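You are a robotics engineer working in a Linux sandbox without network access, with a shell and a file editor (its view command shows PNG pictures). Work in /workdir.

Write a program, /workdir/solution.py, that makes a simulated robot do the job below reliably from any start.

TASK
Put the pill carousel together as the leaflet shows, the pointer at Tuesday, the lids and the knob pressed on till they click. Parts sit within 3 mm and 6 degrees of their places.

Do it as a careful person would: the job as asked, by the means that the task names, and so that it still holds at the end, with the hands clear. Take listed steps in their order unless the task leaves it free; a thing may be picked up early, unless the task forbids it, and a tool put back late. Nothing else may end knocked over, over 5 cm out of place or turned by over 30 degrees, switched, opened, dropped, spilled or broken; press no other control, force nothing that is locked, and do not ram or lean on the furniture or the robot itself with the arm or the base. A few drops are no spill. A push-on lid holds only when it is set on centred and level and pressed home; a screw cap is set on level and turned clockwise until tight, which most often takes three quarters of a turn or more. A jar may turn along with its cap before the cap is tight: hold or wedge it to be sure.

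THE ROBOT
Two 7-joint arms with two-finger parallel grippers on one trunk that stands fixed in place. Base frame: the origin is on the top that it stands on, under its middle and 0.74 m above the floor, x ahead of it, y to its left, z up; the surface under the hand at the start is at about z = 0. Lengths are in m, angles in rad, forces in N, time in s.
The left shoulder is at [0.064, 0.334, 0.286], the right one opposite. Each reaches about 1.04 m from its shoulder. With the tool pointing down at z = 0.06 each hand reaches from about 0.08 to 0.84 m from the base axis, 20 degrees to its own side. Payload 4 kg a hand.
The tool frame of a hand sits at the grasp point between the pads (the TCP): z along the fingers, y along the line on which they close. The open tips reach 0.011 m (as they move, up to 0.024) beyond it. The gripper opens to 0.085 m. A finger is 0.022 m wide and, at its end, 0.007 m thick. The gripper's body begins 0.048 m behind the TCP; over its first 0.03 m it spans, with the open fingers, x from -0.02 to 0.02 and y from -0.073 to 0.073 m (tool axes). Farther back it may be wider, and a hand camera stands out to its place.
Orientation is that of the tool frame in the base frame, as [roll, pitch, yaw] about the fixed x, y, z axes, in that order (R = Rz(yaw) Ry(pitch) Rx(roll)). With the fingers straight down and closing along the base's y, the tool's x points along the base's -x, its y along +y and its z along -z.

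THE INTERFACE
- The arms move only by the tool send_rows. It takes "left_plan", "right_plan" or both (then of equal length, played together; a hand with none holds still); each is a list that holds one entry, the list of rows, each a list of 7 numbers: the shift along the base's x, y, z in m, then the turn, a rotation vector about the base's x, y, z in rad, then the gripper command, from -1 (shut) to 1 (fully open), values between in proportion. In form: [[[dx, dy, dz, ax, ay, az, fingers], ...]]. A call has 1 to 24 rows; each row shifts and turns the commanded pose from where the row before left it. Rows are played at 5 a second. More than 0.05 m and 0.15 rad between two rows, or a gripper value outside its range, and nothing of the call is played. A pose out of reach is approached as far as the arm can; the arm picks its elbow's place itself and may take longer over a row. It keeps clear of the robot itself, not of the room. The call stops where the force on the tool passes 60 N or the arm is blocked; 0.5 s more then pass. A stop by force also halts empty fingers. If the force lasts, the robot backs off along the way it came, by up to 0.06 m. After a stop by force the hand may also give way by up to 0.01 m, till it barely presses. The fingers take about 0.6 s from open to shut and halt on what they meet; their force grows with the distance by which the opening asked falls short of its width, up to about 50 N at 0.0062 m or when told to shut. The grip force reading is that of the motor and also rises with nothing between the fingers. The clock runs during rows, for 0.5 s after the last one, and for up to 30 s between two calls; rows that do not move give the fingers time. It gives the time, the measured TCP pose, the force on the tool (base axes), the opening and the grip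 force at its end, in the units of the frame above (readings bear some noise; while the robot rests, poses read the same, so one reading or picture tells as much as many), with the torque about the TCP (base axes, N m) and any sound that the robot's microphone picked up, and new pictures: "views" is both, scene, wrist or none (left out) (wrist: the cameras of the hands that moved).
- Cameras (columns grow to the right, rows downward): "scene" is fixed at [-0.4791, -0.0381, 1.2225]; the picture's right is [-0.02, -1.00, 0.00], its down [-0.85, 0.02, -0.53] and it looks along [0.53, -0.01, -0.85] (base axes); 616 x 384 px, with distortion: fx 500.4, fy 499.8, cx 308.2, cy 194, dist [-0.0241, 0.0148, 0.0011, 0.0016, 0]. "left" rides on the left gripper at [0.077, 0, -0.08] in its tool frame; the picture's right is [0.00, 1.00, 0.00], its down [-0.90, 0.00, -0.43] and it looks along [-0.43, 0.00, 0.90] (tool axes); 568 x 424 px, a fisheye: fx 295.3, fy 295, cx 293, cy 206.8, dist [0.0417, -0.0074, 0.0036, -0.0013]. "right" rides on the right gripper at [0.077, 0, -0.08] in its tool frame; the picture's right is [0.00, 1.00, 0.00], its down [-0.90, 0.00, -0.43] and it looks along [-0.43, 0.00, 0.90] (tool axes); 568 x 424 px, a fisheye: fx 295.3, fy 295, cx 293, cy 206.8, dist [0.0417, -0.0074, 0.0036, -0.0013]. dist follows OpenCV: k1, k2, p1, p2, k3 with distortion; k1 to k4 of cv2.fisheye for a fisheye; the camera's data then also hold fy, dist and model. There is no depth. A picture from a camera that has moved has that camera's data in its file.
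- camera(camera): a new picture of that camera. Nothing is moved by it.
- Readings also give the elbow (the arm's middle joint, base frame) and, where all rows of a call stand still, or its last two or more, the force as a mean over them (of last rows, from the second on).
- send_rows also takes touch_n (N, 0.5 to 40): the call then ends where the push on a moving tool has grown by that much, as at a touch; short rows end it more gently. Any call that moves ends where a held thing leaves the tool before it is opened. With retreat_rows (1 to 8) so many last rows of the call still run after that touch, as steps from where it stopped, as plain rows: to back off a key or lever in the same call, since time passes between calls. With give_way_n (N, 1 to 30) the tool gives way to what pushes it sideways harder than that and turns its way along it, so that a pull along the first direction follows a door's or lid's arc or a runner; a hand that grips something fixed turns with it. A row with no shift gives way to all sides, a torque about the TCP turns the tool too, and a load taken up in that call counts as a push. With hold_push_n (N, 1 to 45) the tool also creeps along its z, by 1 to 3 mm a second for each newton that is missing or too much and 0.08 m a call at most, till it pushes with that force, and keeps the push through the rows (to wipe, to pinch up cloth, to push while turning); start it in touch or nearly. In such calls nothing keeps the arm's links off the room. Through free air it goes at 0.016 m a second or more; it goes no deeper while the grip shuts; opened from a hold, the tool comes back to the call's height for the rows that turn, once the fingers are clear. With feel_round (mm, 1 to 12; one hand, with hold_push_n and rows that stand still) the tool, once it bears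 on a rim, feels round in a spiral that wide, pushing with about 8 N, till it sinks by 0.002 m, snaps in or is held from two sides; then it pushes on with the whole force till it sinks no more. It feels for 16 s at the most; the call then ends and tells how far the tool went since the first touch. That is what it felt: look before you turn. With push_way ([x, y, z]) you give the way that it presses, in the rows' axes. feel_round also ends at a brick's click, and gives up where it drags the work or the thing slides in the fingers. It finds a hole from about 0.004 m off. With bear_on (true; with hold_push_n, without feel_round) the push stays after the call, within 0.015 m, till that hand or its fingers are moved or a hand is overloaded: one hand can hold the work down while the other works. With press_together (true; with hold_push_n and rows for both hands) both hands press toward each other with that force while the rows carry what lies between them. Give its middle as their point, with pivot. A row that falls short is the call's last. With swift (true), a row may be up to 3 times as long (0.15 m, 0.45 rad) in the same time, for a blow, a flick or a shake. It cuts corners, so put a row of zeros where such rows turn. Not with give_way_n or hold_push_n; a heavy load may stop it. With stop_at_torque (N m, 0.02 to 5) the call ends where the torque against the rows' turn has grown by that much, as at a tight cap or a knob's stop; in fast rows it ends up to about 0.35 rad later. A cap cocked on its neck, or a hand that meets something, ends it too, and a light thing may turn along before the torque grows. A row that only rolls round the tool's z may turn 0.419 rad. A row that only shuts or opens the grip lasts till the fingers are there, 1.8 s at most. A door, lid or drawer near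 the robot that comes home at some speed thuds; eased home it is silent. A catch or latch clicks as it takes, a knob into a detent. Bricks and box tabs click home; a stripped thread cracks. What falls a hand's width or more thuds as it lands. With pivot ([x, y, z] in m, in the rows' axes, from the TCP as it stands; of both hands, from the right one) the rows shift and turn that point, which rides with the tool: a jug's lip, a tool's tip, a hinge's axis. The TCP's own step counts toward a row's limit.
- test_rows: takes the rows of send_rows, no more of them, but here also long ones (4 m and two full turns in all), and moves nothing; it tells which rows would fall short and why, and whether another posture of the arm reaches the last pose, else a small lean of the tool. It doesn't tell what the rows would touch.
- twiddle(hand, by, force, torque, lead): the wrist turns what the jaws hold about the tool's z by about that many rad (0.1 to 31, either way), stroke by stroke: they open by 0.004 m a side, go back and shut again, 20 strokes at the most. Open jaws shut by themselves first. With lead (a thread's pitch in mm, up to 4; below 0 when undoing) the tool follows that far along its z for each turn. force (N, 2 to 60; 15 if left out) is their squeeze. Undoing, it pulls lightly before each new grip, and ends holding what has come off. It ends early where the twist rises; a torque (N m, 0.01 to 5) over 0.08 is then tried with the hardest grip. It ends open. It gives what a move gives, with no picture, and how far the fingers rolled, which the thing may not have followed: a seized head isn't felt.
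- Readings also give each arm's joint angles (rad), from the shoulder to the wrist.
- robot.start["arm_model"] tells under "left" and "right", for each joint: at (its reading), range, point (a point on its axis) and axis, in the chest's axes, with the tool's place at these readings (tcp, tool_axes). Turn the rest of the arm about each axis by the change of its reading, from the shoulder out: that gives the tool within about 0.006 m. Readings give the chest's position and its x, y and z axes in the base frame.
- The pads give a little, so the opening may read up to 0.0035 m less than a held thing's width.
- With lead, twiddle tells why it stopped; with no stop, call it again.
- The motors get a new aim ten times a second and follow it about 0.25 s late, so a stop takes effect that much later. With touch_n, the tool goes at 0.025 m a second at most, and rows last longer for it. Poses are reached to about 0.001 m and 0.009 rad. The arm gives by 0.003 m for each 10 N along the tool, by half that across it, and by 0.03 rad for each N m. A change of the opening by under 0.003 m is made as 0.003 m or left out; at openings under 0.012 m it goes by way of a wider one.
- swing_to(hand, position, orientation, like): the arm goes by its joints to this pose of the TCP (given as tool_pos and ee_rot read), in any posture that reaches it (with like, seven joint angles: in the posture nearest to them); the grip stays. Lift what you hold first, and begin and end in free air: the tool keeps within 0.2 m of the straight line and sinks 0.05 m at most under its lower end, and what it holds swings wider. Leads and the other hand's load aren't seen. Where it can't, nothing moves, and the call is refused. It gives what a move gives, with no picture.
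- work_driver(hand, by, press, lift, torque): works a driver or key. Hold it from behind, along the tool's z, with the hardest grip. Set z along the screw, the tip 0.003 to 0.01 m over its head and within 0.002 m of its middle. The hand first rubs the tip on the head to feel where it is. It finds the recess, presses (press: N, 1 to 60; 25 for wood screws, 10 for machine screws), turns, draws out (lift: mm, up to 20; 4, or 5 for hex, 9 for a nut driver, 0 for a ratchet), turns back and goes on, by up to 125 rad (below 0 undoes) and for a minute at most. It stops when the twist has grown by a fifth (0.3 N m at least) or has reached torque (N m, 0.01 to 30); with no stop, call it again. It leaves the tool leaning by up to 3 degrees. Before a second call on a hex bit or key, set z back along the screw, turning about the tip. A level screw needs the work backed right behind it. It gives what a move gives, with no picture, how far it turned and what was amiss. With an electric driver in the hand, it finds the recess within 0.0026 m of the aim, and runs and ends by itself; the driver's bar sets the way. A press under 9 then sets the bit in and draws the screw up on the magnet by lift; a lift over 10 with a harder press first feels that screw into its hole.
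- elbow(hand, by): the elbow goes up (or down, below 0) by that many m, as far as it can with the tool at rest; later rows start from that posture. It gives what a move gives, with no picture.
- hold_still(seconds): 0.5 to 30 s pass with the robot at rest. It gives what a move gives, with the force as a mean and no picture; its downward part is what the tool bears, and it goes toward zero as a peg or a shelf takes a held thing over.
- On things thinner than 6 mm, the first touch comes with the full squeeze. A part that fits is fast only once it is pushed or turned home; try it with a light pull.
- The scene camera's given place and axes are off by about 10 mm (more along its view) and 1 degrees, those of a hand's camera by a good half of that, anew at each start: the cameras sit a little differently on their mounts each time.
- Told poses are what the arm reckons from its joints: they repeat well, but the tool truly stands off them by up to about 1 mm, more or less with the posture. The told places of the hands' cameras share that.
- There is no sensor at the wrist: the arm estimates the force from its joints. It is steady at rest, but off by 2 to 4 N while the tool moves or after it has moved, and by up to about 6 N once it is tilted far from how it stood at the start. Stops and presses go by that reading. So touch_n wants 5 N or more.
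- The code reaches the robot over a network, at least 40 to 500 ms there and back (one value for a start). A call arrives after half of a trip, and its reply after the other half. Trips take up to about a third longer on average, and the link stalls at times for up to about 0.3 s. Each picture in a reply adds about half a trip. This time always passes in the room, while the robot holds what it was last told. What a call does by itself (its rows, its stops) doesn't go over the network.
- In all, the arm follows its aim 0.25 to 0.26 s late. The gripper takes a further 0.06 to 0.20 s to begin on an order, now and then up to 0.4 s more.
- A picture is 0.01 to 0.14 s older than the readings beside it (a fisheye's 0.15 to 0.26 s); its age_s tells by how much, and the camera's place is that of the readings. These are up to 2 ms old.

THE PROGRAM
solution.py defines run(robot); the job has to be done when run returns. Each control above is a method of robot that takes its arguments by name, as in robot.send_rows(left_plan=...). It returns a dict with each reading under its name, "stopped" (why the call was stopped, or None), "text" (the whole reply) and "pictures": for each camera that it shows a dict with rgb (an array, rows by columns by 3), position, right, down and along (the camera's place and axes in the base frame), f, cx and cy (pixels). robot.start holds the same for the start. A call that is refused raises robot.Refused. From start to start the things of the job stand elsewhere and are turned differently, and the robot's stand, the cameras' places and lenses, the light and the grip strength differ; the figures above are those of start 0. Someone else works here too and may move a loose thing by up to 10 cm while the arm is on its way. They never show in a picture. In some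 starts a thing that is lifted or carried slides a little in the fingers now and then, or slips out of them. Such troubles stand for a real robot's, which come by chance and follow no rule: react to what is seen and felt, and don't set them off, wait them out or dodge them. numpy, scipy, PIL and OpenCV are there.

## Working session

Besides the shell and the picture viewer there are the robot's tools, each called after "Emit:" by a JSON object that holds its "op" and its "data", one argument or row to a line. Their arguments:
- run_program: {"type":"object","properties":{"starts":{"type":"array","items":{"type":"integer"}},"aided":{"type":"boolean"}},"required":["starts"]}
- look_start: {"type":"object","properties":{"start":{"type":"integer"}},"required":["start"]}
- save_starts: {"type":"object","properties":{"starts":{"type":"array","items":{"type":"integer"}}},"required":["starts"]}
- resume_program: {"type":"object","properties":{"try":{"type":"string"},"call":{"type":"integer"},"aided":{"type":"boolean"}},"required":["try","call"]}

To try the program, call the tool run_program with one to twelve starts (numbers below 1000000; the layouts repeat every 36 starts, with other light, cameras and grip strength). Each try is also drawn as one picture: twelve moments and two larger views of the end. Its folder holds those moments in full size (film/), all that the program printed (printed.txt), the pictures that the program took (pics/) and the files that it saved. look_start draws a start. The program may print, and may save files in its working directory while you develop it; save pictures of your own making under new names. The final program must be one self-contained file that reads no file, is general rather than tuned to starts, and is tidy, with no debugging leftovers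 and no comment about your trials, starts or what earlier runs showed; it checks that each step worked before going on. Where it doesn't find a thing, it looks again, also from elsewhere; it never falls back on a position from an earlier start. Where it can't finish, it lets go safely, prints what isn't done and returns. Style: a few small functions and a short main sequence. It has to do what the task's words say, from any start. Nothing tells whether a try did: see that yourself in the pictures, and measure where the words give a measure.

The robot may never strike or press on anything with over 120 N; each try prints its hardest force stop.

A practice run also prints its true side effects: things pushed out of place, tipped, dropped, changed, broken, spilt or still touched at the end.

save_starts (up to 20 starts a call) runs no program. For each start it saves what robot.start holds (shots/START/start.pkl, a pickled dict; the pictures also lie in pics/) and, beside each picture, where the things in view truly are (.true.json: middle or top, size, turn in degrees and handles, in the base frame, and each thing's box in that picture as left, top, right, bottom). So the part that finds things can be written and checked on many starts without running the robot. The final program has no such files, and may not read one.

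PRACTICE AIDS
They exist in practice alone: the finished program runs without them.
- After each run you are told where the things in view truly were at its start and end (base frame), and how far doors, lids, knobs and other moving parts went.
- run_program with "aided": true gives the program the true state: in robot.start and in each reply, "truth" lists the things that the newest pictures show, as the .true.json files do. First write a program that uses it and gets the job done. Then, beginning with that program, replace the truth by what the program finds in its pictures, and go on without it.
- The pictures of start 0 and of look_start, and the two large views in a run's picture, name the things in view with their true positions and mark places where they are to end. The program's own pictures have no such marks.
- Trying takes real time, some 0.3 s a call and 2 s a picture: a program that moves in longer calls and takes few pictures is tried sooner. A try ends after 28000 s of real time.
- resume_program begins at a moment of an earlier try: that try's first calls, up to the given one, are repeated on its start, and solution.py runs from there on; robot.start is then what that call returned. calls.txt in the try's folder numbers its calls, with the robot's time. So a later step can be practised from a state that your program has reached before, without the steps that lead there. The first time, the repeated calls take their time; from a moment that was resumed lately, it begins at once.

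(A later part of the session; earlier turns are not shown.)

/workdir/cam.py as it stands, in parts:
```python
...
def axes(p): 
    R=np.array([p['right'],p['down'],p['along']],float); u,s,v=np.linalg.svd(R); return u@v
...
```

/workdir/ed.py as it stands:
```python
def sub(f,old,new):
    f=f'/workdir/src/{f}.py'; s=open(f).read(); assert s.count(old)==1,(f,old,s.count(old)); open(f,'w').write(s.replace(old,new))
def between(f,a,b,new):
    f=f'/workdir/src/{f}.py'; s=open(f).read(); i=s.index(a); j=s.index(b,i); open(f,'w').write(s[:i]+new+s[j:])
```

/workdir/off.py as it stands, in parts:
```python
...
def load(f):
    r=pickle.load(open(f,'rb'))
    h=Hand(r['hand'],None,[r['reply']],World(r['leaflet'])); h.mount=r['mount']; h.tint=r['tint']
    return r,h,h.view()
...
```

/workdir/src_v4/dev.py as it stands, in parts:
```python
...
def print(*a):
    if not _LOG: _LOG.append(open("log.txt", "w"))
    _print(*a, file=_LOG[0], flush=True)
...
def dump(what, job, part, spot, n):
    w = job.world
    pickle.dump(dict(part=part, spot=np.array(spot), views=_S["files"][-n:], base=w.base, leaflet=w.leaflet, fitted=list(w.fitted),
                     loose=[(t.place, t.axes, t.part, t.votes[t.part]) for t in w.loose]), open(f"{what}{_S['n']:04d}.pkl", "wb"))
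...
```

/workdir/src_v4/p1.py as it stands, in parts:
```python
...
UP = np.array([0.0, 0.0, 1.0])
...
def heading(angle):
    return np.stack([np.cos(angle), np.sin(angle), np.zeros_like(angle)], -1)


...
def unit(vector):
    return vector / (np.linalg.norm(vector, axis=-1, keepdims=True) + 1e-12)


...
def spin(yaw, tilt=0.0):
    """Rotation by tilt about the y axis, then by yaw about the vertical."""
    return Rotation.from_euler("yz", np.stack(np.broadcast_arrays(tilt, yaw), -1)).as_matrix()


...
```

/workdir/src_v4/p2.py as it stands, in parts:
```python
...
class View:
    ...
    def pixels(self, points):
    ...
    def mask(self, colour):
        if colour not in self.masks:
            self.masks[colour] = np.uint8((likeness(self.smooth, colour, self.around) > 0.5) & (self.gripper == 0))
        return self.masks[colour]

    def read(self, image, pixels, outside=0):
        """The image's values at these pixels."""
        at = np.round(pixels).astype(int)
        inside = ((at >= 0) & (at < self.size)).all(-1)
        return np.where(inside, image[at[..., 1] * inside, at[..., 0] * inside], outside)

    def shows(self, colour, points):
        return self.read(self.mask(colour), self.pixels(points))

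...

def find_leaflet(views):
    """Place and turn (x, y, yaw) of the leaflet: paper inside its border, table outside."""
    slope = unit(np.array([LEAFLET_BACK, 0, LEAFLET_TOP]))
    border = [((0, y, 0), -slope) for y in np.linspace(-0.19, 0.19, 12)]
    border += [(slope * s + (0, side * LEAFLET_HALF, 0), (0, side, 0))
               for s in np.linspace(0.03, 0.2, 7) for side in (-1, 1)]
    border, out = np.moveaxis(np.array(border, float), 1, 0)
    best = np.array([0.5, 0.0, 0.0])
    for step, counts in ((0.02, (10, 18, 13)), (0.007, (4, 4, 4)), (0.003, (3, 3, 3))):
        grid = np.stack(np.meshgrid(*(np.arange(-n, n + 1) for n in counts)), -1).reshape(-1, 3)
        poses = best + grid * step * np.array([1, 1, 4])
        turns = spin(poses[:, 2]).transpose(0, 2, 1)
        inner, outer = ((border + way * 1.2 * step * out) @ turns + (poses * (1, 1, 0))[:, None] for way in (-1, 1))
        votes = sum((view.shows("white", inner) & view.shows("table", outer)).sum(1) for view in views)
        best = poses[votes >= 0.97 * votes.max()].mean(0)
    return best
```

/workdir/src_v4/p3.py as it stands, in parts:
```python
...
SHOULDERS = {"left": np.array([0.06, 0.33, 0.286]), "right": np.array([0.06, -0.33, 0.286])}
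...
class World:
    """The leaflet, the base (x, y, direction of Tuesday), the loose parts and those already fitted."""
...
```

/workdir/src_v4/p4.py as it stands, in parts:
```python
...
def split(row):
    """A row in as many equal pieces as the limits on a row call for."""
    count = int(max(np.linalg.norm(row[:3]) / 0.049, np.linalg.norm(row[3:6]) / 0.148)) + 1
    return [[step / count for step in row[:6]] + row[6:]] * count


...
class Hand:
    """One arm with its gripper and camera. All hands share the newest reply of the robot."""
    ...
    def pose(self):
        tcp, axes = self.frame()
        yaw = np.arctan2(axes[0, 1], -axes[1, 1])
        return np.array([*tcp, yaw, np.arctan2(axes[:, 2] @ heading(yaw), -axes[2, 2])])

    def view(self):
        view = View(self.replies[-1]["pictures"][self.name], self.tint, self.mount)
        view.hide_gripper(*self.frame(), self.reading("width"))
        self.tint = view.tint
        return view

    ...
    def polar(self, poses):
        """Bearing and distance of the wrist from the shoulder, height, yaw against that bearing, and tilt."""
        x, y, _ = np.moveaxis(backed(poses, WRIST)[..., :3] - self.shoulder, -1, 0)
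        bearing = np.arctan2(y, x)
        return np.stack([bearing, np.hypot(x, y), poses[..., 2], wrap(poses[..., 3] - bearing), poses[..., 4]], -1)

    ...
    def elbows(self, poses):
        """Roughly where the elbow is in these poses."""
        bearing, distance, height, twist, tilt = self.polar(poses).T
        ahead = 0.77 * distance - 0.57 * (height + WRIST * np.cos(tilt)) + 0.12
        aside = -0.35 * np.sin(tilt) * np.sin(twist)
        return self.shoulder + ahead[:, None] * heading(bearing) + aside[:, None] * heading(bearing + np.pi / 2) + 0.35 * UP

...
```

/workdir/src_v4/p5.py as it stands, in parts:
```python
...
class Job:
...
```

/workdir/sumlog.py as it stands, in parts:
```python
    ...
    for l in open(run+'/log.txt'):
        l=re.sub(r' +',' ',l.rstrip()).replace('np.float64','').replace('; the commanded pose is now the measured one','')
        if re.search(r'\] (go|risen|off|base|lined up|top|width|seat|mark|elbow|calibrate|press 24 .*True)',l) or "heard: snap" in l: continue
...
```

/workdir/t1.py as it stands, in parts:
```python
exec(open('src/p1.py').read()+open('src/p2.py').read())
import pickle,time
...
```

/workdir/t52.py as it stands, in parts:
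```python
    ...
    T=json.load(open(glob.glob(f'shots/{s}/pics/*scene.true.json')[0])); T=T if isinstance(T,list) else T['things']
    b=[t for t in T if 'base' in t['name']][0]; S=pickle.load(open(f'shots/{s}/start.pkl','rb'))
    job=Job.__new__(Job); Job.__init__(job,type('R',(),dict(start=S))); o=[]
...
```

```bash
cd /workdir; show(){ awk -v a=$2 -v b=$3 '{ if (match($0,/^\[[0-9]+/)) n=substr($0,2,RLENGTH-1)+0; if (n>=a && n<=b) print substr($0,1,230) }' runs/$1/log.txt | grep -v "] mark"; }; show 021_start35 96 158 | grep -v "] test" ; echo; show 021_start35 96 158 | grep -c "] test"; echo; show 021_start34 640 730 | grep -v "] test"; sed -n 120,126p runs/021_start35/calls.txt | cut -c1-250
```

```text
[101 165s] go right 0.891 [ 0.2537 -0.2727  0.1563  4.4506  0.2   ] 0.3096
[104 169s] go right -3.1985 [ 0.2808 -0.3545  0.1601  5.7596 -0.5   ] 0.1601
[107 173s] go right -2.9626 [ 0.2808 -0.3055  0.1601  0.5236 -0.5   ] 0.1603
[110 178s] go right -2.7884 [ 0.2384 -0.281   0.1601  1.5708 -0.5   ] 0.1602
[112 181s] fallen [(0.75, 90), (0.73, 90), (0.72, 90), (0.71, 90)] ([0.221, -0.344, 0.011], [-0.005, 0.027], 120.0, 90)
[112 181s] located 0.7501 [ 0.22   -0.3443  0.0115] [0.8687 0.4953 0.0032]
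[113 191s] elbow -0.0728 -0.0379 0.5032
[114 191s] go right 1.8772 [ 0.265  -0.3187  0.0871  0.5181 -0.55  ] 0.16
[116 195s] measure [ 0.2    -0.3557  0.0114] [-0.0001 -0.0002  0.0031] 0.7586 ([0.221, -0.344, 0.011], [-0.005, 0.027], 120.0, 90)
[119 200s] width 0.0221 0.02 19.8 [-0.6308  0.4581  0.3916]
[122 203s] go right 1.3885 [ 0.2101 -0.3463  0.096   1.5708  1.0196] 0.1261
[123 206s] !! stopped in row 14 (right hand): the arm was blocked (upper arm on something outside); the commanded pose is now the measured one ['the right upper arm leant on something, up to 115 N', 'hardest press of base, trunk o
[123 206s] off [92.3321 17.1867  7.2858]
grey column: the right hand did not get there: stopped in row 14 (right hand): the arm was blocked (upper arm on something outside); the commanded pose is now the measured one
[125 210s] elbow -0.2024 -0.0526 0.3055
[126 210s] go right 1.0529 [ 0.2101 -0.3463  0.096   1.5708  1.0196] 0.1407
[127 213s] !! stopped in row 5 (right hand): the arm was blocked (upper arm on something outside); the commanded pose is now the measured one ['the right upper arm leant on something, up to 68 N', 'hardest press of base, trunk or 
[127 213s] off [6.9321 0.8867 1.9858]
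grey column: the right hand did not get there: stopped in row 5 (right hand): the arm was blocked (upper arm on something outside); the commanded pose is now the measured one
[129 215s] elbow -0.0911 -0.0676 0.2001
[130 215s] go right 1.2653 [ 0.2182 -0.3441  0.096   2.0944  1.0196] 0.1345
[133 221s] !! stopped in row 8 (right hand): the arm was blocked (upper arm on something outside); the commanded pose is now the measured one ['the right upper arm leant on something, up to 79 N', 'hardest press of base, trunk or 
[136 225s] elbow -0.099 -0.0178 0.1995
[137 225s] go right 0.528 [ 0.2553 -0.379   0.1563  2.3562  0.2   ] 0.1563
[141 229s] go right -2.9637 [ 0.248  -0.3717  0.1601  5.4978 -0.5   ] 0.1601
[145 236s] go right -3.0283 [ 0.248  -0.3025  0.1601  0.7854 -0.5   ] 0.1601
[148 241s] go right -1.9578 [ 0.2134 -0.386   0.1601  4.7124 -0.5   ] 0.1601
[150 246s] fallen [(0.88, 180), (0.88, 0), (0.88, 180), (0.88, 180)] ([0.213, -0.336, 0.026], [0.002, 0.049], 142.0, 178)
[150 246s] located 0.8803 [ 0.2137 -0.3372  0.0228] [0. 0. 1.]
[153 257s] elbow -0.0726 -0.0332 0.3442
[155 265s] swing [ 1.319  0.058  2.129  1.878 -0.045  1.299 -0.431] [-0.033 -0.021  0.668  1.869  0.007  1.292 -0.553] [0.055  0.3368 0.7068]
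[156 265s] go left 1.3433 [ 0.2137 -0.3372  0.1158  5.236   0.    ] 0.3096

0

[641 933s] elbow -0.0943 -0.048 0.4802
[642 933s] go right 0.177 [0.3223 0.1852 0.0996 0.     0.    ] 0.1003
[645 938s] top 1.6473
[646 939s] !! None ['heard: snap']
[646 939s] press 24 -0.1527 [-2.1 -6.9 23.6] True
[648 941s] ===== pointer black
[649 942s] elbow -0.0841 -0.0635 0.4666
[650 942s] go right 0.1641 [ 0.5676 -0.1683  0.0954  0.0509  0.    ] 0.23
[652 948s] measure [ 0.5676 -0.1683  0.    ] [0.0047 0.0007 0.0491] 0.6316 ([0.584, -0.161, 0.005], [0.0, 0.009], 117.0, 0)
[655 952s] width 0.0295 0.026 16.9 [-0.2411  0.5092  0.1849]
[657 955s] elbow -0.1169 -0.0437 0.265
black pointer: there is no way to it
[667 956s] go right 0.1703 [ 0.4798 -0.21    0.0836  0.      0.009 ] 0.1234
[673 967s] elbow -0.0977 -0.0268 0.2619
[674 967s] go right 0.0006 [ 0.4804 -0.2106  0.0954 -0.009   0.    ] 0.0954
[676 968s] measure [ 0.4804 -0.2106 -0.    ] [-0.0003  0.0006 -0.0382] 0.43 ([0.493, -0.206, 0.005], [0.0, 0.009], 109.0, 0)
black pointer: it is not where it was
[677 968s] go right 0.1658 [ 0.4291 -0.181   0.1563  5.7596  0.2   ] 0.1563
[700 971s] go right -2.5248 [ 0.5049 -0.1682  0.1601  1.0472 -0.5   ] 0.1601
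[702 977s] elbow -0.1611 -0.0889 0.2814
[705 980s] elbow -0.1812 -0.1812 0.226
[715 984s] !! stopped in row 7 (right hand): the arm was blocked (upper arm on something outside); the commanded pose is now the measured one ['the right upper arm leant on something, up to 69 N', 'hardest press of base, trunk or 
[715 984s] off [ 73.9078  69.3744 -54.3603]
[716 985s] elbow -0.2192 -0.1797 0.0656
[722 986s] !! stopped in row 3 (right hand): the arm was blocked (upper arm on something outside); the commanded pose is now the measured one ['the right upper arm leant on something, up to 86 N', 'hardest press of base, trunk or 
[722 986s] off [ 72.0058  54.3457 -49.9   ]
[722 986s] fallen [(0.83, 175), (0.83, 6), (0.82, 179), (0.81, 1)] ([0.493, -0.206, 0.005], [0.0, 0.009], 109.0, 0)
[722 986s] located 0.8324 [ 0.4916 -0.2055  0.0041] [0. 0. 1.]
[723 990s] elbow -0.2058 -0.1843 0.0431
[724 990s] go right 0.4481 [ 0.4767 -0.2106  0.0954  0.6813  0.    ] 0.2599
[725 992s] !! stopped in row 3 (right hand): the arm was blocked; the commanded pose is now the measured one ['the right upper arm leant on something, up to 40 N', 'hardest press of base, trunk or arm so far: 37 N', 'stops so far:
[725 992s] off [-44.0101 -89.5152 101.6577]
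black pointer: the right hand did not get there: stopped in row 3 (right hand): the arm was blocked; the commanded pose is now the measured one
[726 993s] elbow -0.2204 -0.167 0.0702
[727 993s] go right 0.7573 [ 0.4515 -0.2102  0.0945 -0.0169  0.3   ] 0.2243
[729 997s] elbow -0.1013 -0.0136 0.2655
120 201.9 s send_rows
121 202.7 s send_rows
122 203.1 s test_rows
123 206.4 s send_rows
124 207.4 s send_rows
125 210.3 s elbow
126 210.5 s test_rows
```

```bash
cd /workdir; python3 - <<'E'
import pickle,glob,numpy as np
np.set_printoptions(precision=2,suppress=True,linewidth=200)
for run,a,b in (('021_start35',60,160),('021_start34',590,745)):
    print(run)
    for f in sorted(glob.glob(f'runs/{run}/view*.pkl')):
        n=int(f[-9:-5])
        if a<=n<=b:
            r=pickle.load(open(f,'rb')); y=r['reply']
            print(n,r['hand'][0],'R',np.array(y['right_joint angles']),'elbow',np.array(y['right_elbow']),'tcp',np.array(y['right_tool_pos']),'L elb',np.array(y['left_elbow']))
    print(r['leaflet'])
s=pickle.load(open('shots/35/start.pkl','rb'))
for k,v in s['arm_model']['right'].items(): print(k, v if k!='joints' else '')
E
```

```text
021_start35
71 l R [ 0.3  -0.04  0.98  1.88  0.04  1.29 -1.62] elbow [ 0.05 -0.34  0.71] tcp [ 0.29 -0.52  0.31] L elb [0.11 0.18 0.68]
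74 l R [ 0.3  -0.04  0.98  1.88  0.04  1.29 -1.62] elbow [ 0.05 -0.34  0.71] tcp [ 0.29 -0.52  0.31] L elb [0.24 0.1  0.59]
78 l R [ 0.3  -0.04  0.98  1.88  0.04  1.29 -1.62] elbow [ 0.05 -0.34  0.71] tcp [ 0.29 -0.52  0.31] L elb [0.13 0.21 0.68]
82 l R [ 0.3  -0.04  0.98  1.88  0.04  1.29 -1.62] elbow [ 0.05 -0.34  0.71] tcp [ 0.29 -0.52  0.31] L elb [0.23 0.09 0.58]
85 l R [ 0.3  -0.04  0.98  1.88  0.04  1.29 -1.62] elbow [ 0.05 -0.34  0.71] tcp [ 0.29 -0.52  0.31] L elb [0.13 0.14 0.66]
103 r R [ 0.82  0.1   0.34  2.37  0.16  0.83 -2.43] elbow [ 0.09 -0.3   0.7 ] tcp [ 0.25 -0.27  0.16] L elb [0.11 0.28 0.7 ]
106 r R [-0.38  0.4  -0.13  2.05 -0.09  1.18 -0.22] elbow [ 0.21 -0.4   0.67] tcp [ 0.28 -0.35  0.16] L elb [0.11 0.28 0.7 ]
109 r R [-0.02  0.43 -0.38  2.04  0.24  1.21  0.01] elbow [ 0.23 -0.34  0.67] tcp [ 0.28 -0.31  0.16] L elb [0.11 0.28 0.7 ]
112 r R [ 0.26  0.31 -0.69  2.32  0.53  1.09  0.23] elbow [ 0.18 -0.3   0.69] tcp [ 0.24 -0.28  0.16] L elb [0.11 0.28 0.7 ]
116 r R [ 0.19  0.58 -0.08  2.14  0.21  0.97  0.07] elbow [ 0.29 -0.29  0.64] tcp [ 0.26 -0.32  0.09] L elb [0.11 0.28 0.7 ]
140 r R [-0.69  0.16 -0.36  2.31 -0.04  0.87  2.72] elbow [ 0.1  -0.38  0.7 ] tcp [ 0.26 -0.38  0.16] L elb [0.11 0.28 0.7 ]
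144 r R [-0.31  0.34  0.2   2.17 -0.21  1.14 -0.13] elbow [ 0.19 -0.38  0.68] tcp [ 0.25 -0.37  0.16] L elb [0.11 0.28 0.7 ]
147 r R [ 0.24  0.34 -0.23  2.17  0.25  1.13  0.14] elbow [ 0.2  -0.3   0.68] tcp [ 0.25 -0.3   0.16] L elb [0.11 0.28 0.7 ]
150 r R [-0.56  0.22  0.44  2.38 -0.41  1.04 -0.27] elbow [ 0.14 -0.39  0.7 ] tcp [ 0.21 -0.39  0.16] L elb [0.11 0.28 0.7 ]
159 l R [-0.36 -0.02  0.33  1.87  0.01  1.29 -0.64] elbow [ 0.05 -0.33  0.71] tcp [ 0.29 -0.52  0.31] L elb [ 0.15 -0.03  0.48]
[ 0.48 -0.01  0.17]
021_start34
590 r R [ 0.43  1.06 -1.13  1.44 -2.17 -1.26  3.05] elbow [ 0.39 -0.19  0.5 ] tcp [0.37 0.11 0.1 ] L elb [0.05 0.34 0.71]
612 r R [ 0.1   0.87 -1.34  2.21 -2.08 -1.03  2.62] elbow [ 0.38 -0.31  0.56] tcp [ 0.24 -0.07  0.09] L elb [0.05 0.34 0.71]
634 r R [ 0.92  0.85 -0.46  1.34 -2.75 -1.04  1.71] elbow [ 0.26 -0.09  0.57] tcp [0.29 0.18 0.1 ] L elb [0.05 0.34 0.71]
652 r R [-0.05  0.85 -0.65  1.47 -2.58 -1.02  2.46] elbow [ 0.37 -0.35  0.57] tcp [ 0.57 -0.17  0.1 ] L elb [0.05 0.34 0.71]
676 r R [ 0.18  0.58 -0.13  1.84 -3.03 -0.73  2.76] elbow [ 0.29 -0.29  0.64] tcp [ 0.48 -0.21  0.1 ] L elb [0.05 0.34 0.71]
679 r R [ 0.37  0.35 -0.18  2.   -2.79 -0.72  1.82] elbow [ 0.2  -0.28  0.68] tcp [ 0.43 -0.18  0.16] L elb [0.05 0.33 0.71]
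704 r R [ 0.04  1.17 -1.26  1.16 -2.1  -1.97  3.06] elbow [ 0.45 -0.32  0.46] tcp [ 0.51 -0.17  0.16] L elb [0.05 0.34 0.71]
731 r R [ 0.51  0.43  0.16  2.22 -2.92 -0.22  2.54] elbow [ 0.22 -0.25  0.67] tcp [ 0.45 -0.21  0.09] L elb [0.05 0.33 0.71]
[0.51 0.17 0.04]
at [-0.14556, 0.36442, -0.77423, 1.65335, 0.26704, 1.23238, 2.45603]
range [[-3.05433, 3.05433], [-2.19911, 2.19911], [-3.05433, 3.05433], [0.03491, 2.53073], [-3.05433, 3.05433], [-2.04204, 2.04204], [-3.05433, 3.05433]]
point [[0.06, -0.33, -0.1283], [0.0592, -0.3353, 0.0], [0.1325, -0.3525, 0.1966], [0.2032, -0.3583, 0.3948], [0.352, -0.2287, 0.3274], [0.4293, -0.1653, 0.2923], [0.4293, -0.165, 0.1248]]
axis [[0.0, 0.0, 1.0], [0.145, 0.9894, 0.0], [-0.3526, 0.0517, -0.9343], [-0.5427, 0.8021, 0.2492], [-0.7307, -0.5971, 0.331], [-0.6328, 0.7743, 0.0001], [-0.0007, -0.0007, 1.0]]
slides [False, False, False, False, False, False, False]
tcp [0.4294, -0.1649, -0.0172]
tool_axes [[-1.0, 0.0004, -0.0007], [0.0004, 1.0, 0.0007], [0.0007, 0.0007, -1.0]]
```

```bash
cd /workdir; ls runs/021_start35 | grep -v -E "^view|^locate"; ls runs/021_start35/film; ls shots/35 shots/35/pics; cat runs/021_start35/printed.txt | tail -5 | cut -c1-300
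```

```text
calls.txt
film
film.png
log.txt
pics
printed.txt
solution.py
00_0s.png
01_50s.png
02_100s.png
03_173s.png
04_284s.png
05_434s.png
06_602s.png
07_790s.png
08_974s.png
09_1206s.png
10_1484s.png
11_1823s.png
shots/35:
pics
start.pkl

shots/35/pics:
000_left.json
000_left.png
000_left.true.json
000_right.json
000_right.png
000_right.true.json
000_scene.json
000_scene.png
000_scene.true.json
real 1926 cpu 222
```

View /workdir/runs/021_start35/film.png

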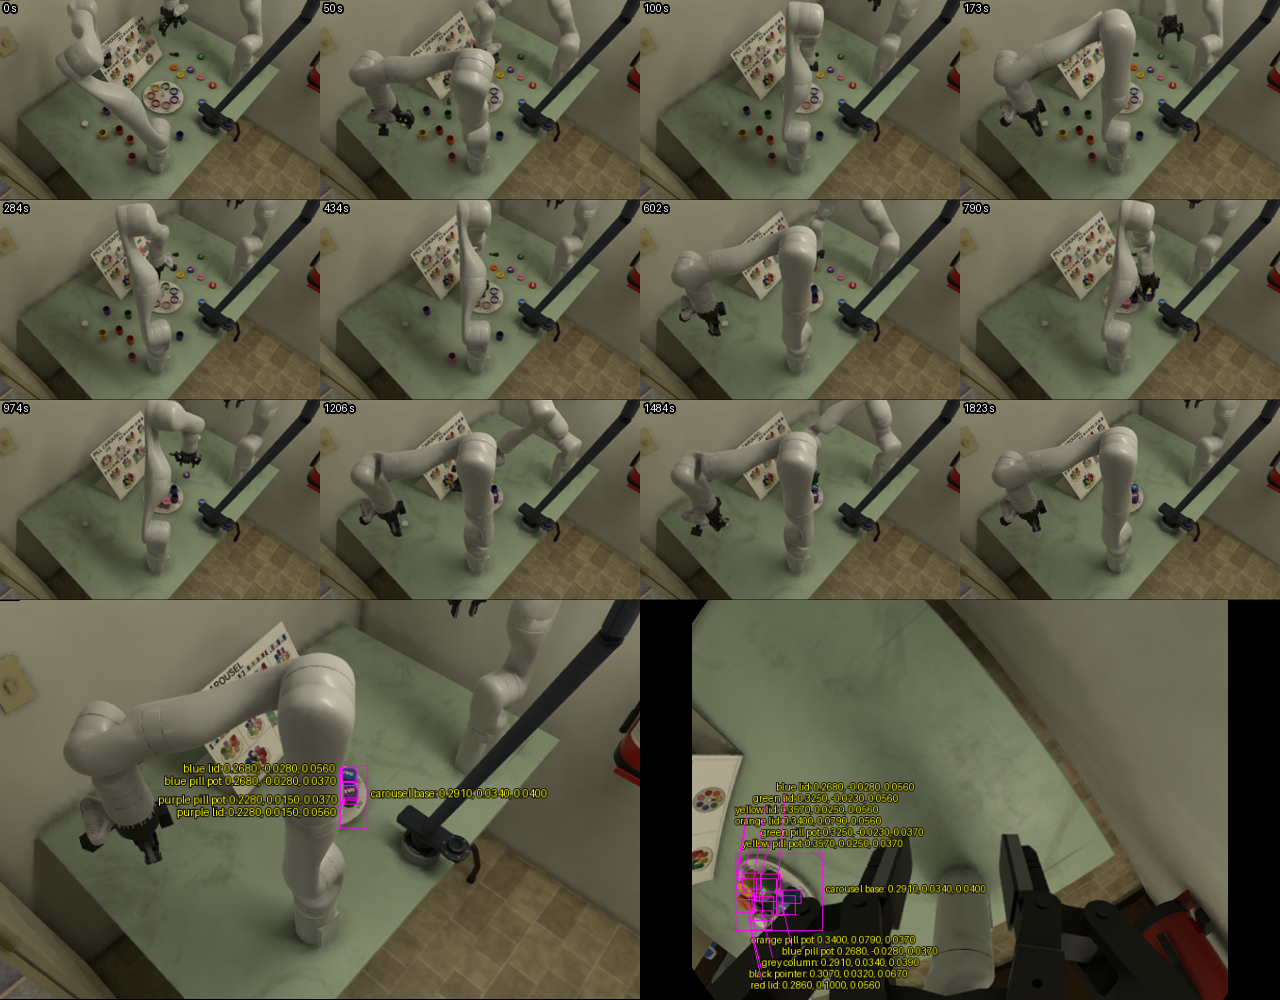

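```bash
cd /workdir; cat > solution.py <<'E'
def run(robot):
    s = robot.start
    for k in ("right_elbow", "right_joint angles", "right_tool_pos", "right_ee_rot"):
        print(k, s[k])
E
```

```text
(no output)
```

Emit:
{"op": "resume_program", "data": {
  "try": "021_start35",
  "call": 123,
  "aided": true
}}

```text
start 35: the program ran to its end; ended at 206 s after 0 calls; force stops 0; side effects: carousel column is still touched; picture: runs/022_start35/film.png
truly, at the start (base frame, m): carousel base middle [0.291, 0.034, 0.04], turned 82.0 degrees; red pill pot middle [0.305, 0.34, 0.021], turned -8.0 degrees; orange pill pot middle [0.227, 0.341, 0.021], turned -45.0 degrees; yellow pill pot middle [0.349, 0.409, 0.021], turned -2.0 degrees; green pill pot middle [0.341, 0.247, 0.021], turned 95.0 degrees; blue pill pot middle [0.067, 0.163, 0.021], turned 157.0 degrees; purple pill pot middle [0.441, 0.306, 0.021], turned -59.0 degrees; pink pill pot middle [0.157, 0.397, 0.021], turned -175.0 degrees; grey column middle [0.4, 0.188, 0.023], turned -99.0 degrees; black pointer middle [0.466, -0.261, 0.005], turned 123.0 degrees; red lid middle [0.142, -0.219, 0.006], turned -51.0 degrees; orange lid middle [0.393, -0.173, 0.006], turned -116.0 degrees; yellow lid middle [0.325, -0.153, 0.006], turned -87.0 degrees; green lid middle [0.33, -0.358, 0.006], turned 108.0 degrees; blue lid middle [0.113, -0.082, 0.006], turned 45.0 degrees; purple lid middle [0.307, -0.228, 0.006], turned -112.0 degrees
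truly, at the end (base frame, m): carousel base middle [0.291, 0.034, 0.04], turned 82.0 degrees; red pill pot middle [0.305, 0.34, 0.021], turned -8.0 degrees; orange pill pot middle [0.227, 0.341, 0.021], turned -45.0 degrees; yellow pill pot middle [0.349, 0.409, 0.021], turned -2.0 degrees; green pill pot middle [0.341, 0.247, 0.021], turned 95.0 degrees; blue pill pot middle [0.067, 0.163, 0.021], turned 157.0 degrees; purple pill pot middle [0.441, 0.306, 0.021], turned -59.0 degrees; pink pill pot middle [0.157, 0.397, 0.021], turned -175.0 degrees; grey column middle [0.305, -0.318, 0.084], turned 102.0 degrees; black pointer middle [0.466, -0.261, 0.005], turned 123.0 degrees; red lid middle [0.142, -0.219, 0.006], turned -51.0 degrees; orange lid middle [0.393, -0.173, 0.006], turned -116.0 degrees; yellow lid middle [0.325, -0.153, 0.006], turned -87.0 degrees; green lid middle [0.33, -0.358, 0.006], turned 108.0 degrees; blue lid middle [0.113, -0.082, 0.006], turned 45.0 degrees; purple lid middle [0.307, -0.228, 0.006], turned -112.0 degrees
right_elbow [0.0841, -0.633, 0.577]
right_joint angles [-1.464, 0.82, -1.007, 2.379, 0.033, 0.513, 1.887]
right_tool_pos [0.3024, -0.3293, 0.1035]
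right_ee_rot [3.133, -0.695, 1.374]
```

```bash
cd /workdir; cat > t57.py <<'E'
exec(open('off.py').read())
import sys
def rect(v,leaf,z,xs=(-1.2,0.5),ys=(-1.1,1.1),res=0.005):
    X,Y=np.meshgrid(np.arange(xs[1],xs[0],-res),np.arange(ys[1],ys[0],-res),indexing='ij')
    P=np.stack([X,Y,np.full_like(X,z)],-1)@spin(leaf[2]).T+leaf*(1,1,0)
    px=v.pixels(P).astype(np.float32); ok=((P-v.eye)@v.axes[2])>0.05
    im=cv2.remap(v.picture['rgb'][...,::-1].copy(),px,None,cv2.INTER_LINEAR); im[~ok]=0
    im=np.clip(im*1.3,0,255).astype(np.uint8)
    for y,c in ((0.61,(0,255,0)),(-0.61,(0,255,0)),(0.72,(0,0,255)),(-0.72,(0,0,255))):
        j=int((ys[1]-y)/res); im[::6,j]=c
    i=int((xs[1]-0.24)/res); im[i,::6]=(0,0,255)
    return im
rows=[]
for s in map(int,sys.argv[1:]):
    st=pickle.load(open(f'shots/{s}/start.pkl','rb'))
    class R: start=st
    job=Job(R); leaf=job.world.leaflet
    a=rect(job.views[2],leaf,0.0); cv2.putText(a,f'{s} {leaf.round(2)}',(5,15),0,.5,(255,255,0),1)
    rows.append(np.hstack([a,rect(job.views[2],leaf,-0.74),rect(job.views[1],leaf,0.0)]))
cv2.imwrite('v/t57.png',np.vstack(rows))
E
python3 t57.py 35 34 0 20
```

```text
(no output)
```

View /workdir/v/t57.png

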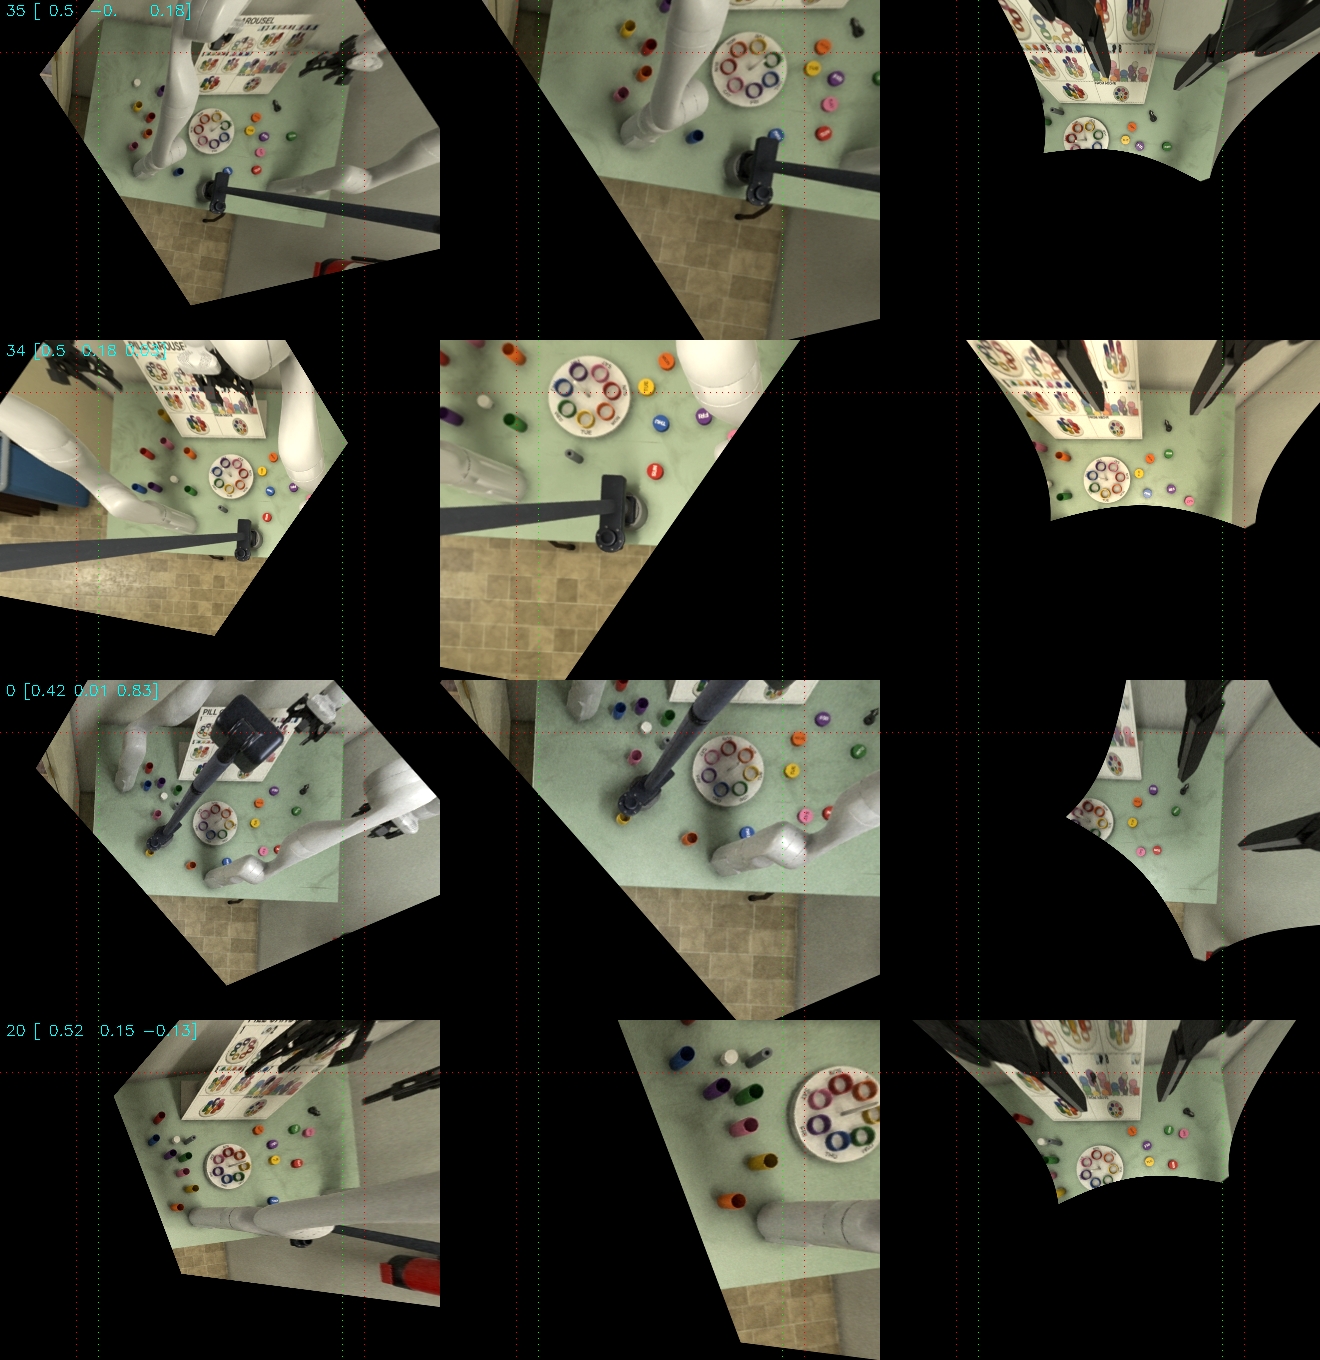

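```bash
cd /workdir; python3 - <<'E'
from ed import *
s=open('src/p2.py').read()
i=s.index('def find_leaflet(views):')
s=s[:i]+'''def find_border(views, corners, inside, outside, start, counts):
    """Place and turn (x, y, yaw) of a flat thing: the best of a grid round start, by the colours on both sides of its border."""
    sides = [(a, b) for a, b in zip(corners, corners[1:])]
    border = np.vstack([np.linspace(a, b, 14)[1:-1] for a, b in sides])
    normal = np.cross(corners[1] - corners[0], corners[2] - corners[1])
    out, best = np.repeat([unit(np.cross(b - a, normal)) for a, b in sides], 12, 0), np.array(start)
    for step, counts in ((0.02, counts), (0.007, (4, 4, 4)), (0.003, (3, 3, 3))):
        grid = np.stack(np.meshgrid(*(np.arange(-n, n + 1) for n in counts)), -1).reshape(-1, 3)
        poses = best + grid * step * np.array([1, 1, 1 / np.linalg.norm(border[:, :2], axis=1).max()])
        turns = spin(poses[:, 2]).transpose(0, 2, 1)
        inner, outer = ((border + way * 1.2 * step * out) @ turns + (poses * (1, 1, 0))[:, None] for way in (-1, 1))
        votes = sum((view.shows(inside, inner) & view.shows(outside, outer)).sum(1) for view in views)
        best = poses[votes >= 0.97 * votes.max()].mean(0)
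    return best


'''+s[i:]
open('/tmp/p2_try.py','w').write(s)
E
cat > t58.py <<'E'
exec(open('off.py').read())
import sys
def find_table(views, leaflet):
    hx,hy=0.42,0.61
    corners=np.array([(hx,hy,0),(-hx,hy,0),(-hx,-hy,0),(hx,-hy,0),(hx,hy,0)],float)
    sides=list(zip(corners,corners[1:]))
    border = np.vstack([np.linspace(a, b, 22)[1:-1] for a, b in sides])
    out=np.repeat([unit(np.cross(b-a,UP)) for a,b in sides],20,0)
    best=leaflet-0.17*heading(leaflet[2])
    for step, counts in ((0.02, (5,6,9)), (0.007, (4, 4, 4))):
        grid = np.stack(np.meshgrid(*(np.arange(-n, n + 1) for n in counts)), -1).reshape(-1, 3)
        poses = best + grid * step * np.array([1, 1, 1.5])
        turns = spin(poses[:, 2]).transpose(0, 2, 1)
        inner, outer = ((border + way * 1.2 * step * out) @ turns + (poses * (1, 1, 0))[:, None] for way in (-1, 1))
        votes = sum((view.shows("table", inner) & (view.read(view.mask("table")+view.gripper,view.pixels(outer),1)==0)).sum(1) for view in views)
        best = poses[votes >= 0.97 * votes.max()].mean(0)
    return best,votes.max()
ims=[]
for s in range(36):
    st=pickle.load(open(f'shots/{s}/start.pkl','rb'))
    class R: start=st
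    job=Job(R); leaf=job.world.leaflet
    t,n=find_table(job.views,leaf)
    sh=[((SHOULDERS[k]-t*(1,1,0))@spin(t[2]))[:2] for k in SHOULDERS]
    print(s,t.round(3),n,'leaflet in table',((leaf-t)*(1,1,0)@spin(t[2]))[:2].round(3),'%.0f'%np.degrees(leaf[2]-t[2]),'shoulders',np.round(sh,2).tolist())
    v=job.views[2]; X,Y=np.meshgrid(np.arange(.55,-.55,-.007),np.arange(.75,-.75,-.007),indexing='ij')
    P=np.stack([X,Y,0*X],-1)@spin(t[2]).T+t*(1,1,0)
    im=cv2.remap(v.picture['rgb'][...,::-1].copy(),v.pixels(P).astype(np.float32),None,cv2.INTER_LINEAR)
    cv2.rectangle(im,(int(.14/.007),int(.13/.007)),(int(1.36/.007),int(.97/.007)),(0,0,255),1); cv2.putText(im,str(s),(3,12),0,.45,(255,255,0),1); ims.append(im)
cv2.imwrite('v/t58.png',np.vstack([np.hstack(ims[i:i+6]) for i in range(0,36,6)]))
E
time python3 t58.py
```

```text
0 [ 0.31  -0.111  0.783] 49 leaflet in table [0.165 0.008] 3 shoulders [[0.13, 0.49], [-0.33, 0.02]]
1 [ 0.332  0.003 -0.003] 43 leaflet in table [ 0.186 -0.003] 6 shoulders [[-0.27, 0.33], [-0.27, -0.33]]
2 [ 0.342 -0.007  0.001] 44 leaflet in table [0.181 0.02 ] -2 shoulders [[-0.28, 0.34], [-0.28, -0.32]]
3 [0.266 0.01  0.006] 32 leaflet in table [0.191 0.055] -4 shoulders [[-0.2, 0.32], [-0.21, -0.34]]
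4 [ 0.34   0.115 -0.004] 36 leaflet in table [0.144 0.042] -2 shoulders [[-0.28, 0.21], [-0.28, -0.45]]
5 [0.351 0.009 0.003] 28 leaflet in table [0.163 0.044] -1 shoulders [[-0.29, 0.32], [-0.29, -0.34]]
6 [ 0.348 -0.031 -0.001] 46 leaflet in table [0.159 0.055] -5 shoulders [[-0.29, 0.36], [-0.29, -0.3]]
7 [0.337 0.013 0.013] 46 leaflet in table [0.21  0.021] -3 shoulders [[-0.27, 0.32], [-0.28, -0.34]]
8 [ 0.335 -0.036  0.008] 35 leaflet in table [ 0.193 -0.079] 3 shoulders [[-0.27, 0.37], [-0.28, -0.29]]
9 [ 0.346 -0.011  0.002] 32 leaflet in table [0.154 0.063] -8 shoulders [[-0.29, 0.34], [-0.29, -0.32]]
10 [ 0.345 -0.081 -0.009] 54 leaflet in table [ 0.179 -0.021] 6 shoulders [[-0.29, 0.41], [-0.28, -0.25]]
11 [ 0.34   0.038 -0.022] 22 leaflet in table [ 0.204 -0.033] 1 shoulders [[-0.29, 0.29], [-0.27, -0.37]]
12 [ 0.334  0.111 -0.011] 36 leaflet in table [ 0.168 -0.014] 1 shoulders [[-0.28, 0.22], [-0.27, -0.44]]
13 [0.34  0.111 0.017] 41 leaflet in table [ 0.175 -0.097] 2 shoulders [[-0.28, 0.22], [-0.29, -0.44]]
14 [ 0.322  0.014 -0.007] 31 leaflet in table [0.164 0.007] 1 shoulders [[-0.26, 0.31], [-0.26, -0.35]]
15 [0.331 0.02  0.005] 36 leaflet in table [0.166 0.014] -7 shoulders [[-0.27, 0.31], [-0.27, -0.35]]
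16 [ 0.336  0.04  -0.008] 41 leaflet in table [ 0.184 -0.037] 6 shoulders [[-0.28, 0.29], [-0.27, -0.37]]
17 [ 0.335  0.102 -0.021] 32 leaflet in table [ 0.183 -0.038] -4 shoulders [[-0.28, 0.22], [-0.27, -0.44]]
18 [ 0.347 -0.096 -0.011] 35 leaflet in table [ 0.197 -0.016] 6 shoulders [[-0.29, 0.42], [-0.28, -0.24]]
19 [ 0.347  0.036 -0.006] 35 leaflet in table [0.139 0.034] -7 shoulders [[-0.29, 0.29], [-0.28, -0.37]]
20 [ 0.337  0.088 -0.034] 30 leaflet in table [0.178 0.064] -6 shoulders [[-0.28, 0.23], [-0.26, -0.43]]
21 [0.303 0.001 0.015] 27 leaflet in table [0.231 0.086] -7 shoulders [[-0.24, 0.33], [-0.25, -0.33]]
22 [ 0.346 -0.09   0.006] 42 leaflet in table [0.144 0.034] -0 shoulders [[-0.28, 0.42], [-0.29, -0.24]]
23 [ 0.307 -0.006  0.003] 36 leaflet in table [ 0.237 -0.004] -1 shoulders [[-0.25, 0.34], [-0.25, -0.32]]
24 [0.323 0.117 0.023] 30 leaflet in table [ 0.18  -0.048] -3 shoulders [[-0.26, 0.22], [-0.27, -0.44]]
25 [ 0.327  0.012 -0.022] 41 leaflet in table [ 0.203 -0.022] 2 shoulders [[-0.27, 0.31], [-0.26, -0.35]]
26 [ 0.274  0.018 -0.003] 43 leaflet in table [ 0.134 -0.046] -2 shoulders [[-0.22, 0.31], [-0.21, -0.35]]
27 [ 0.33   0.011 -0.006] 43 leaflet in table [ 0.187 -0.033] 5 shoulders [[-0.27, 0.32], [-0.27, -0.34]]
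28 [ 0.278  0.004 -0.022] 21 leaflet in table [ 0.22  -0.027] -1 shoulders [[-0.22, 0.32], [-0.21, -0.34]]
29 [ 0.34   0.005 -0.021] 29 leaflet in table [0.182 0.052] 0 shoulders [[-0.29, 0.32], [-0.27, -0.34]]
30 [ 0.342 -0.011 -0.036] 22 leaflet in table [ 0.185 -0.059] 2 shoulders [[-0.29, 0.33], [-0.27, -0.33]]
31 [ 0.238  0.051 -0.025] 37 leaflet in table [0.166 0.014] 5 shoulders [[-0.18, 0.27], [-0.17, -0.39]]
32 [0.326 0.009 0.01 ] 36 leaflet in table [ 0.196 -0.042] -3 shoulders [[-0.26, 0.32], [-0.27, -0.34]]
33 [ 0.242  0.075 -0.02 ] 31 leaflet in table [0.17  0.032] 0 shoulders [[-0.19, 0.25], [-0.17, -0.41]]
34 [0.341 0.116 0.011] 33 leaflet in table [0.161 0.058] 1 shoulders [[-0.28, 0.22], [-0.29, -0.44]]
35 [ 0.362 -0.018  0.008] 29 leaflet in table [0.134 0.013] 10 shoulders [[-0.3, 0.35], [-0.3, -0.31]]
real	0m27.191s
user	0m25.721s
sys	0m1.820s
```

View /workdir/v/t58.png

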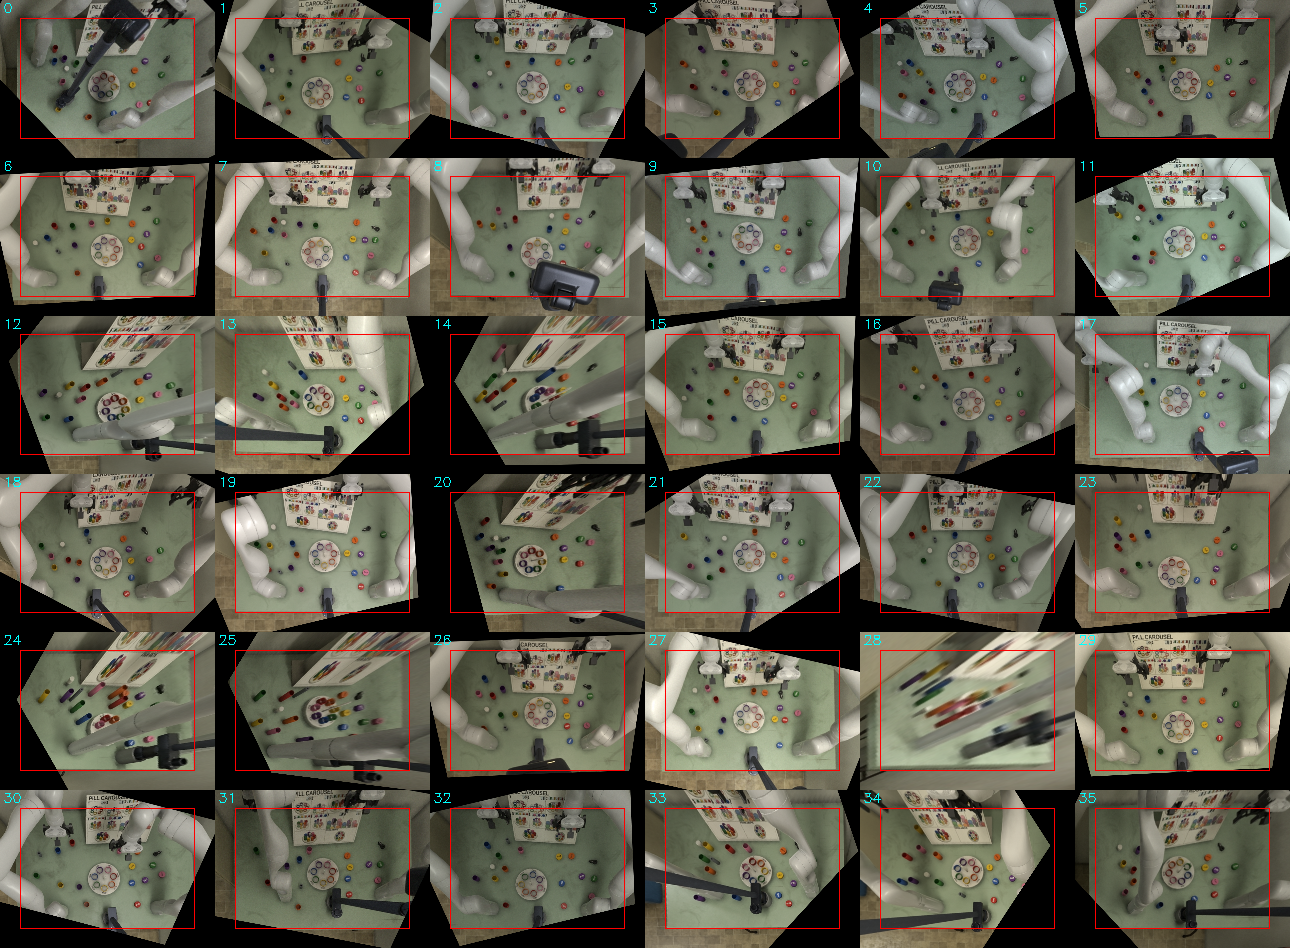

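```bash
cd /workdir; cat > t59.py <<'E'
exec(open('t58.py').read().split("ims=[]")[0])
T={}
rows=[]
for run in sorted(glob.glob('runs/01[5-8]*')+glob.glob('runs/021*')):
    s=int(run.split('start')[1])
    if s not in T:
        st=pickle.load(open(f'shots/{s}/start.pkl','rb'))
        class R: start=st
        job=Job(R); T[s]=find_table(job.views,job.world.leaflet)[0]
    t=T[s]
    def wg(p):
        x,y,_=((np.array(p)-t*(1,1,0))@spin(t[2])); return min(.42-x,.68-abs(y))
    G=[]
    for f in sorted(glob.glob(run+'/view*.pkl')):
        r=pickle.load(open(f,'rb')); y=r['reply']
        for k in SHOULDERS:
            h=Hand(k,None,[y],World()); p=h.pose(); J=np.array(y[k+'_joint angles'])
            G.append((round(wg(y[k+'_elbow']),3),k[0],int(f[-9:-5])))
            if k==r['hand']: rows.append((s,int(f[-9:-5]),h.side,*h.polar(p),*(np.array(y[k+'_elbow'])-h.shoulder),*(np.array(y[k+'_elbow'])-h.elbows(p[None])[0]),*J))
    R_=np.array([r for r in rows if r[0]==s])
    print(run[5:],sorted(G)[:2],'flipped',int((R_[:,-2]<0).sum()),'/',len(R_))
pickle.dump((np.array(rows),T),open('elb.pkl','wb'))
E
time python3 t59.py 2>&1 | sed 's/np.float64//g'
```

```text
015_start0 [((0.157), 'l', 10), ((0.157), 'l', 26)] flipped 0 / 12
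016_start10 [((0.193), 'l', 26), ((0.235), 'l', 59)] flipped 0 / 73
016_start12 [((0.159), 'r', 48), ((0.226), 'r', 60)] flipped 0 / 61
016_start13 [((0.167), 'r', 47), ((0.235), 'r', 55)] flipped 0 / 71
016_start15 [((0.254), 'r', 54), ((0.292), 'l', 29)] flipped 0 / 60
016_start16 [((0.218), 'l', 68), ((0.23), 'r', 51)] flipped 0 / 74
016_start17 [((0.164), 'r', 49), ((0.228), 'r', 66)] flipped 0 / 82
016_start18 [((0.178), 'l', 29), ((0.212), 'l', 35)] flipped 0 / 61
016_start19 [((0.237), 'r', 53), ((0.301), 'r', 78)] flipped 0 / 68
017_start20 [((0.201), 'r', 48), ((0.203), 'r', 126)] flipped 0 / 75
017_start21 [((0.189), 'l', 0), ((0.189), 'l', 0)] flipped 0 / 10
017_start22 [((0.162), 'l', 153), ((0.18), 'l', 26)] flipped 0 / 62
017_start23 [((0.261), 'l', 26), ((0.278), 'r', 49)] flipped 0 / 77
017_start24 [((0.164), 'r', 61), ((0.224), 'r', 90)] flipped 0 / 43
017_start25 [((0.257), 'r', 50), ((0.285), 'l', 29)] flipped 0 / 89
017_start26 [((0.243), 'r', 0), ((0.243), 'r', 0)] flipped 0 / 80
017_start27 [((0.259), 'r', 48), ((0.282), 'l', 25)] flipped 0 / 64
018_start21 [((0.189), 'l', 0), ((0.189), 'l', 0)] flipped 0 / 71
018_start24 [((0.162), 'r', 58), ((0.191), 'r', 64)] flipped 0 / 119
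018_start28 [((0.182), 'l', 0), ((0.182), 'l', 0)] flipped 0 / 75
018_start29 [((0.255), 'l', 267), ((0.261), 'r', 51)] flipped 0 / 105
018_start30 [((0.18), 'l', 68), ((0.219), 'l', 0)] flipped 0 / 76
018_start31 [((0.217), 'r', 49), ((0.237), 'l', 74)] flipped 0 / 76
018_start32 [((0.265), 'r', 52), ((0.312), 'l', 405)] flipped 0 / 62
018_start33 [((0.154), 'l', 78), ((0.176), 'l', 203)] flipped 0 / 83
021_start0 [((0.014), 'l', 856), ((0.014), 'l', 863)] flipped 0 / 136
021_start3 [((0.246), 'r', 0), ((0.246), 'r', 0)] flipped 1 / 123
021_start34 [((0.042), 'r', 534), ((0.042), 'r', 537)] flipped 24 / 132
021_start35 [((0.035), 'l', 703), ((0.035), 'l', 706)] flipped 26 / 175
021_start4 [((0.098), 'l', 652), ((0.156), 'r', 57)] flipped 0 / 131
021_start6 [((0.239), 'l', 28), ((0.273), 'r', 0)] flipped 0 / 115
real	0m26.841s
user	0m21.868s
sys	0m3.173s
```

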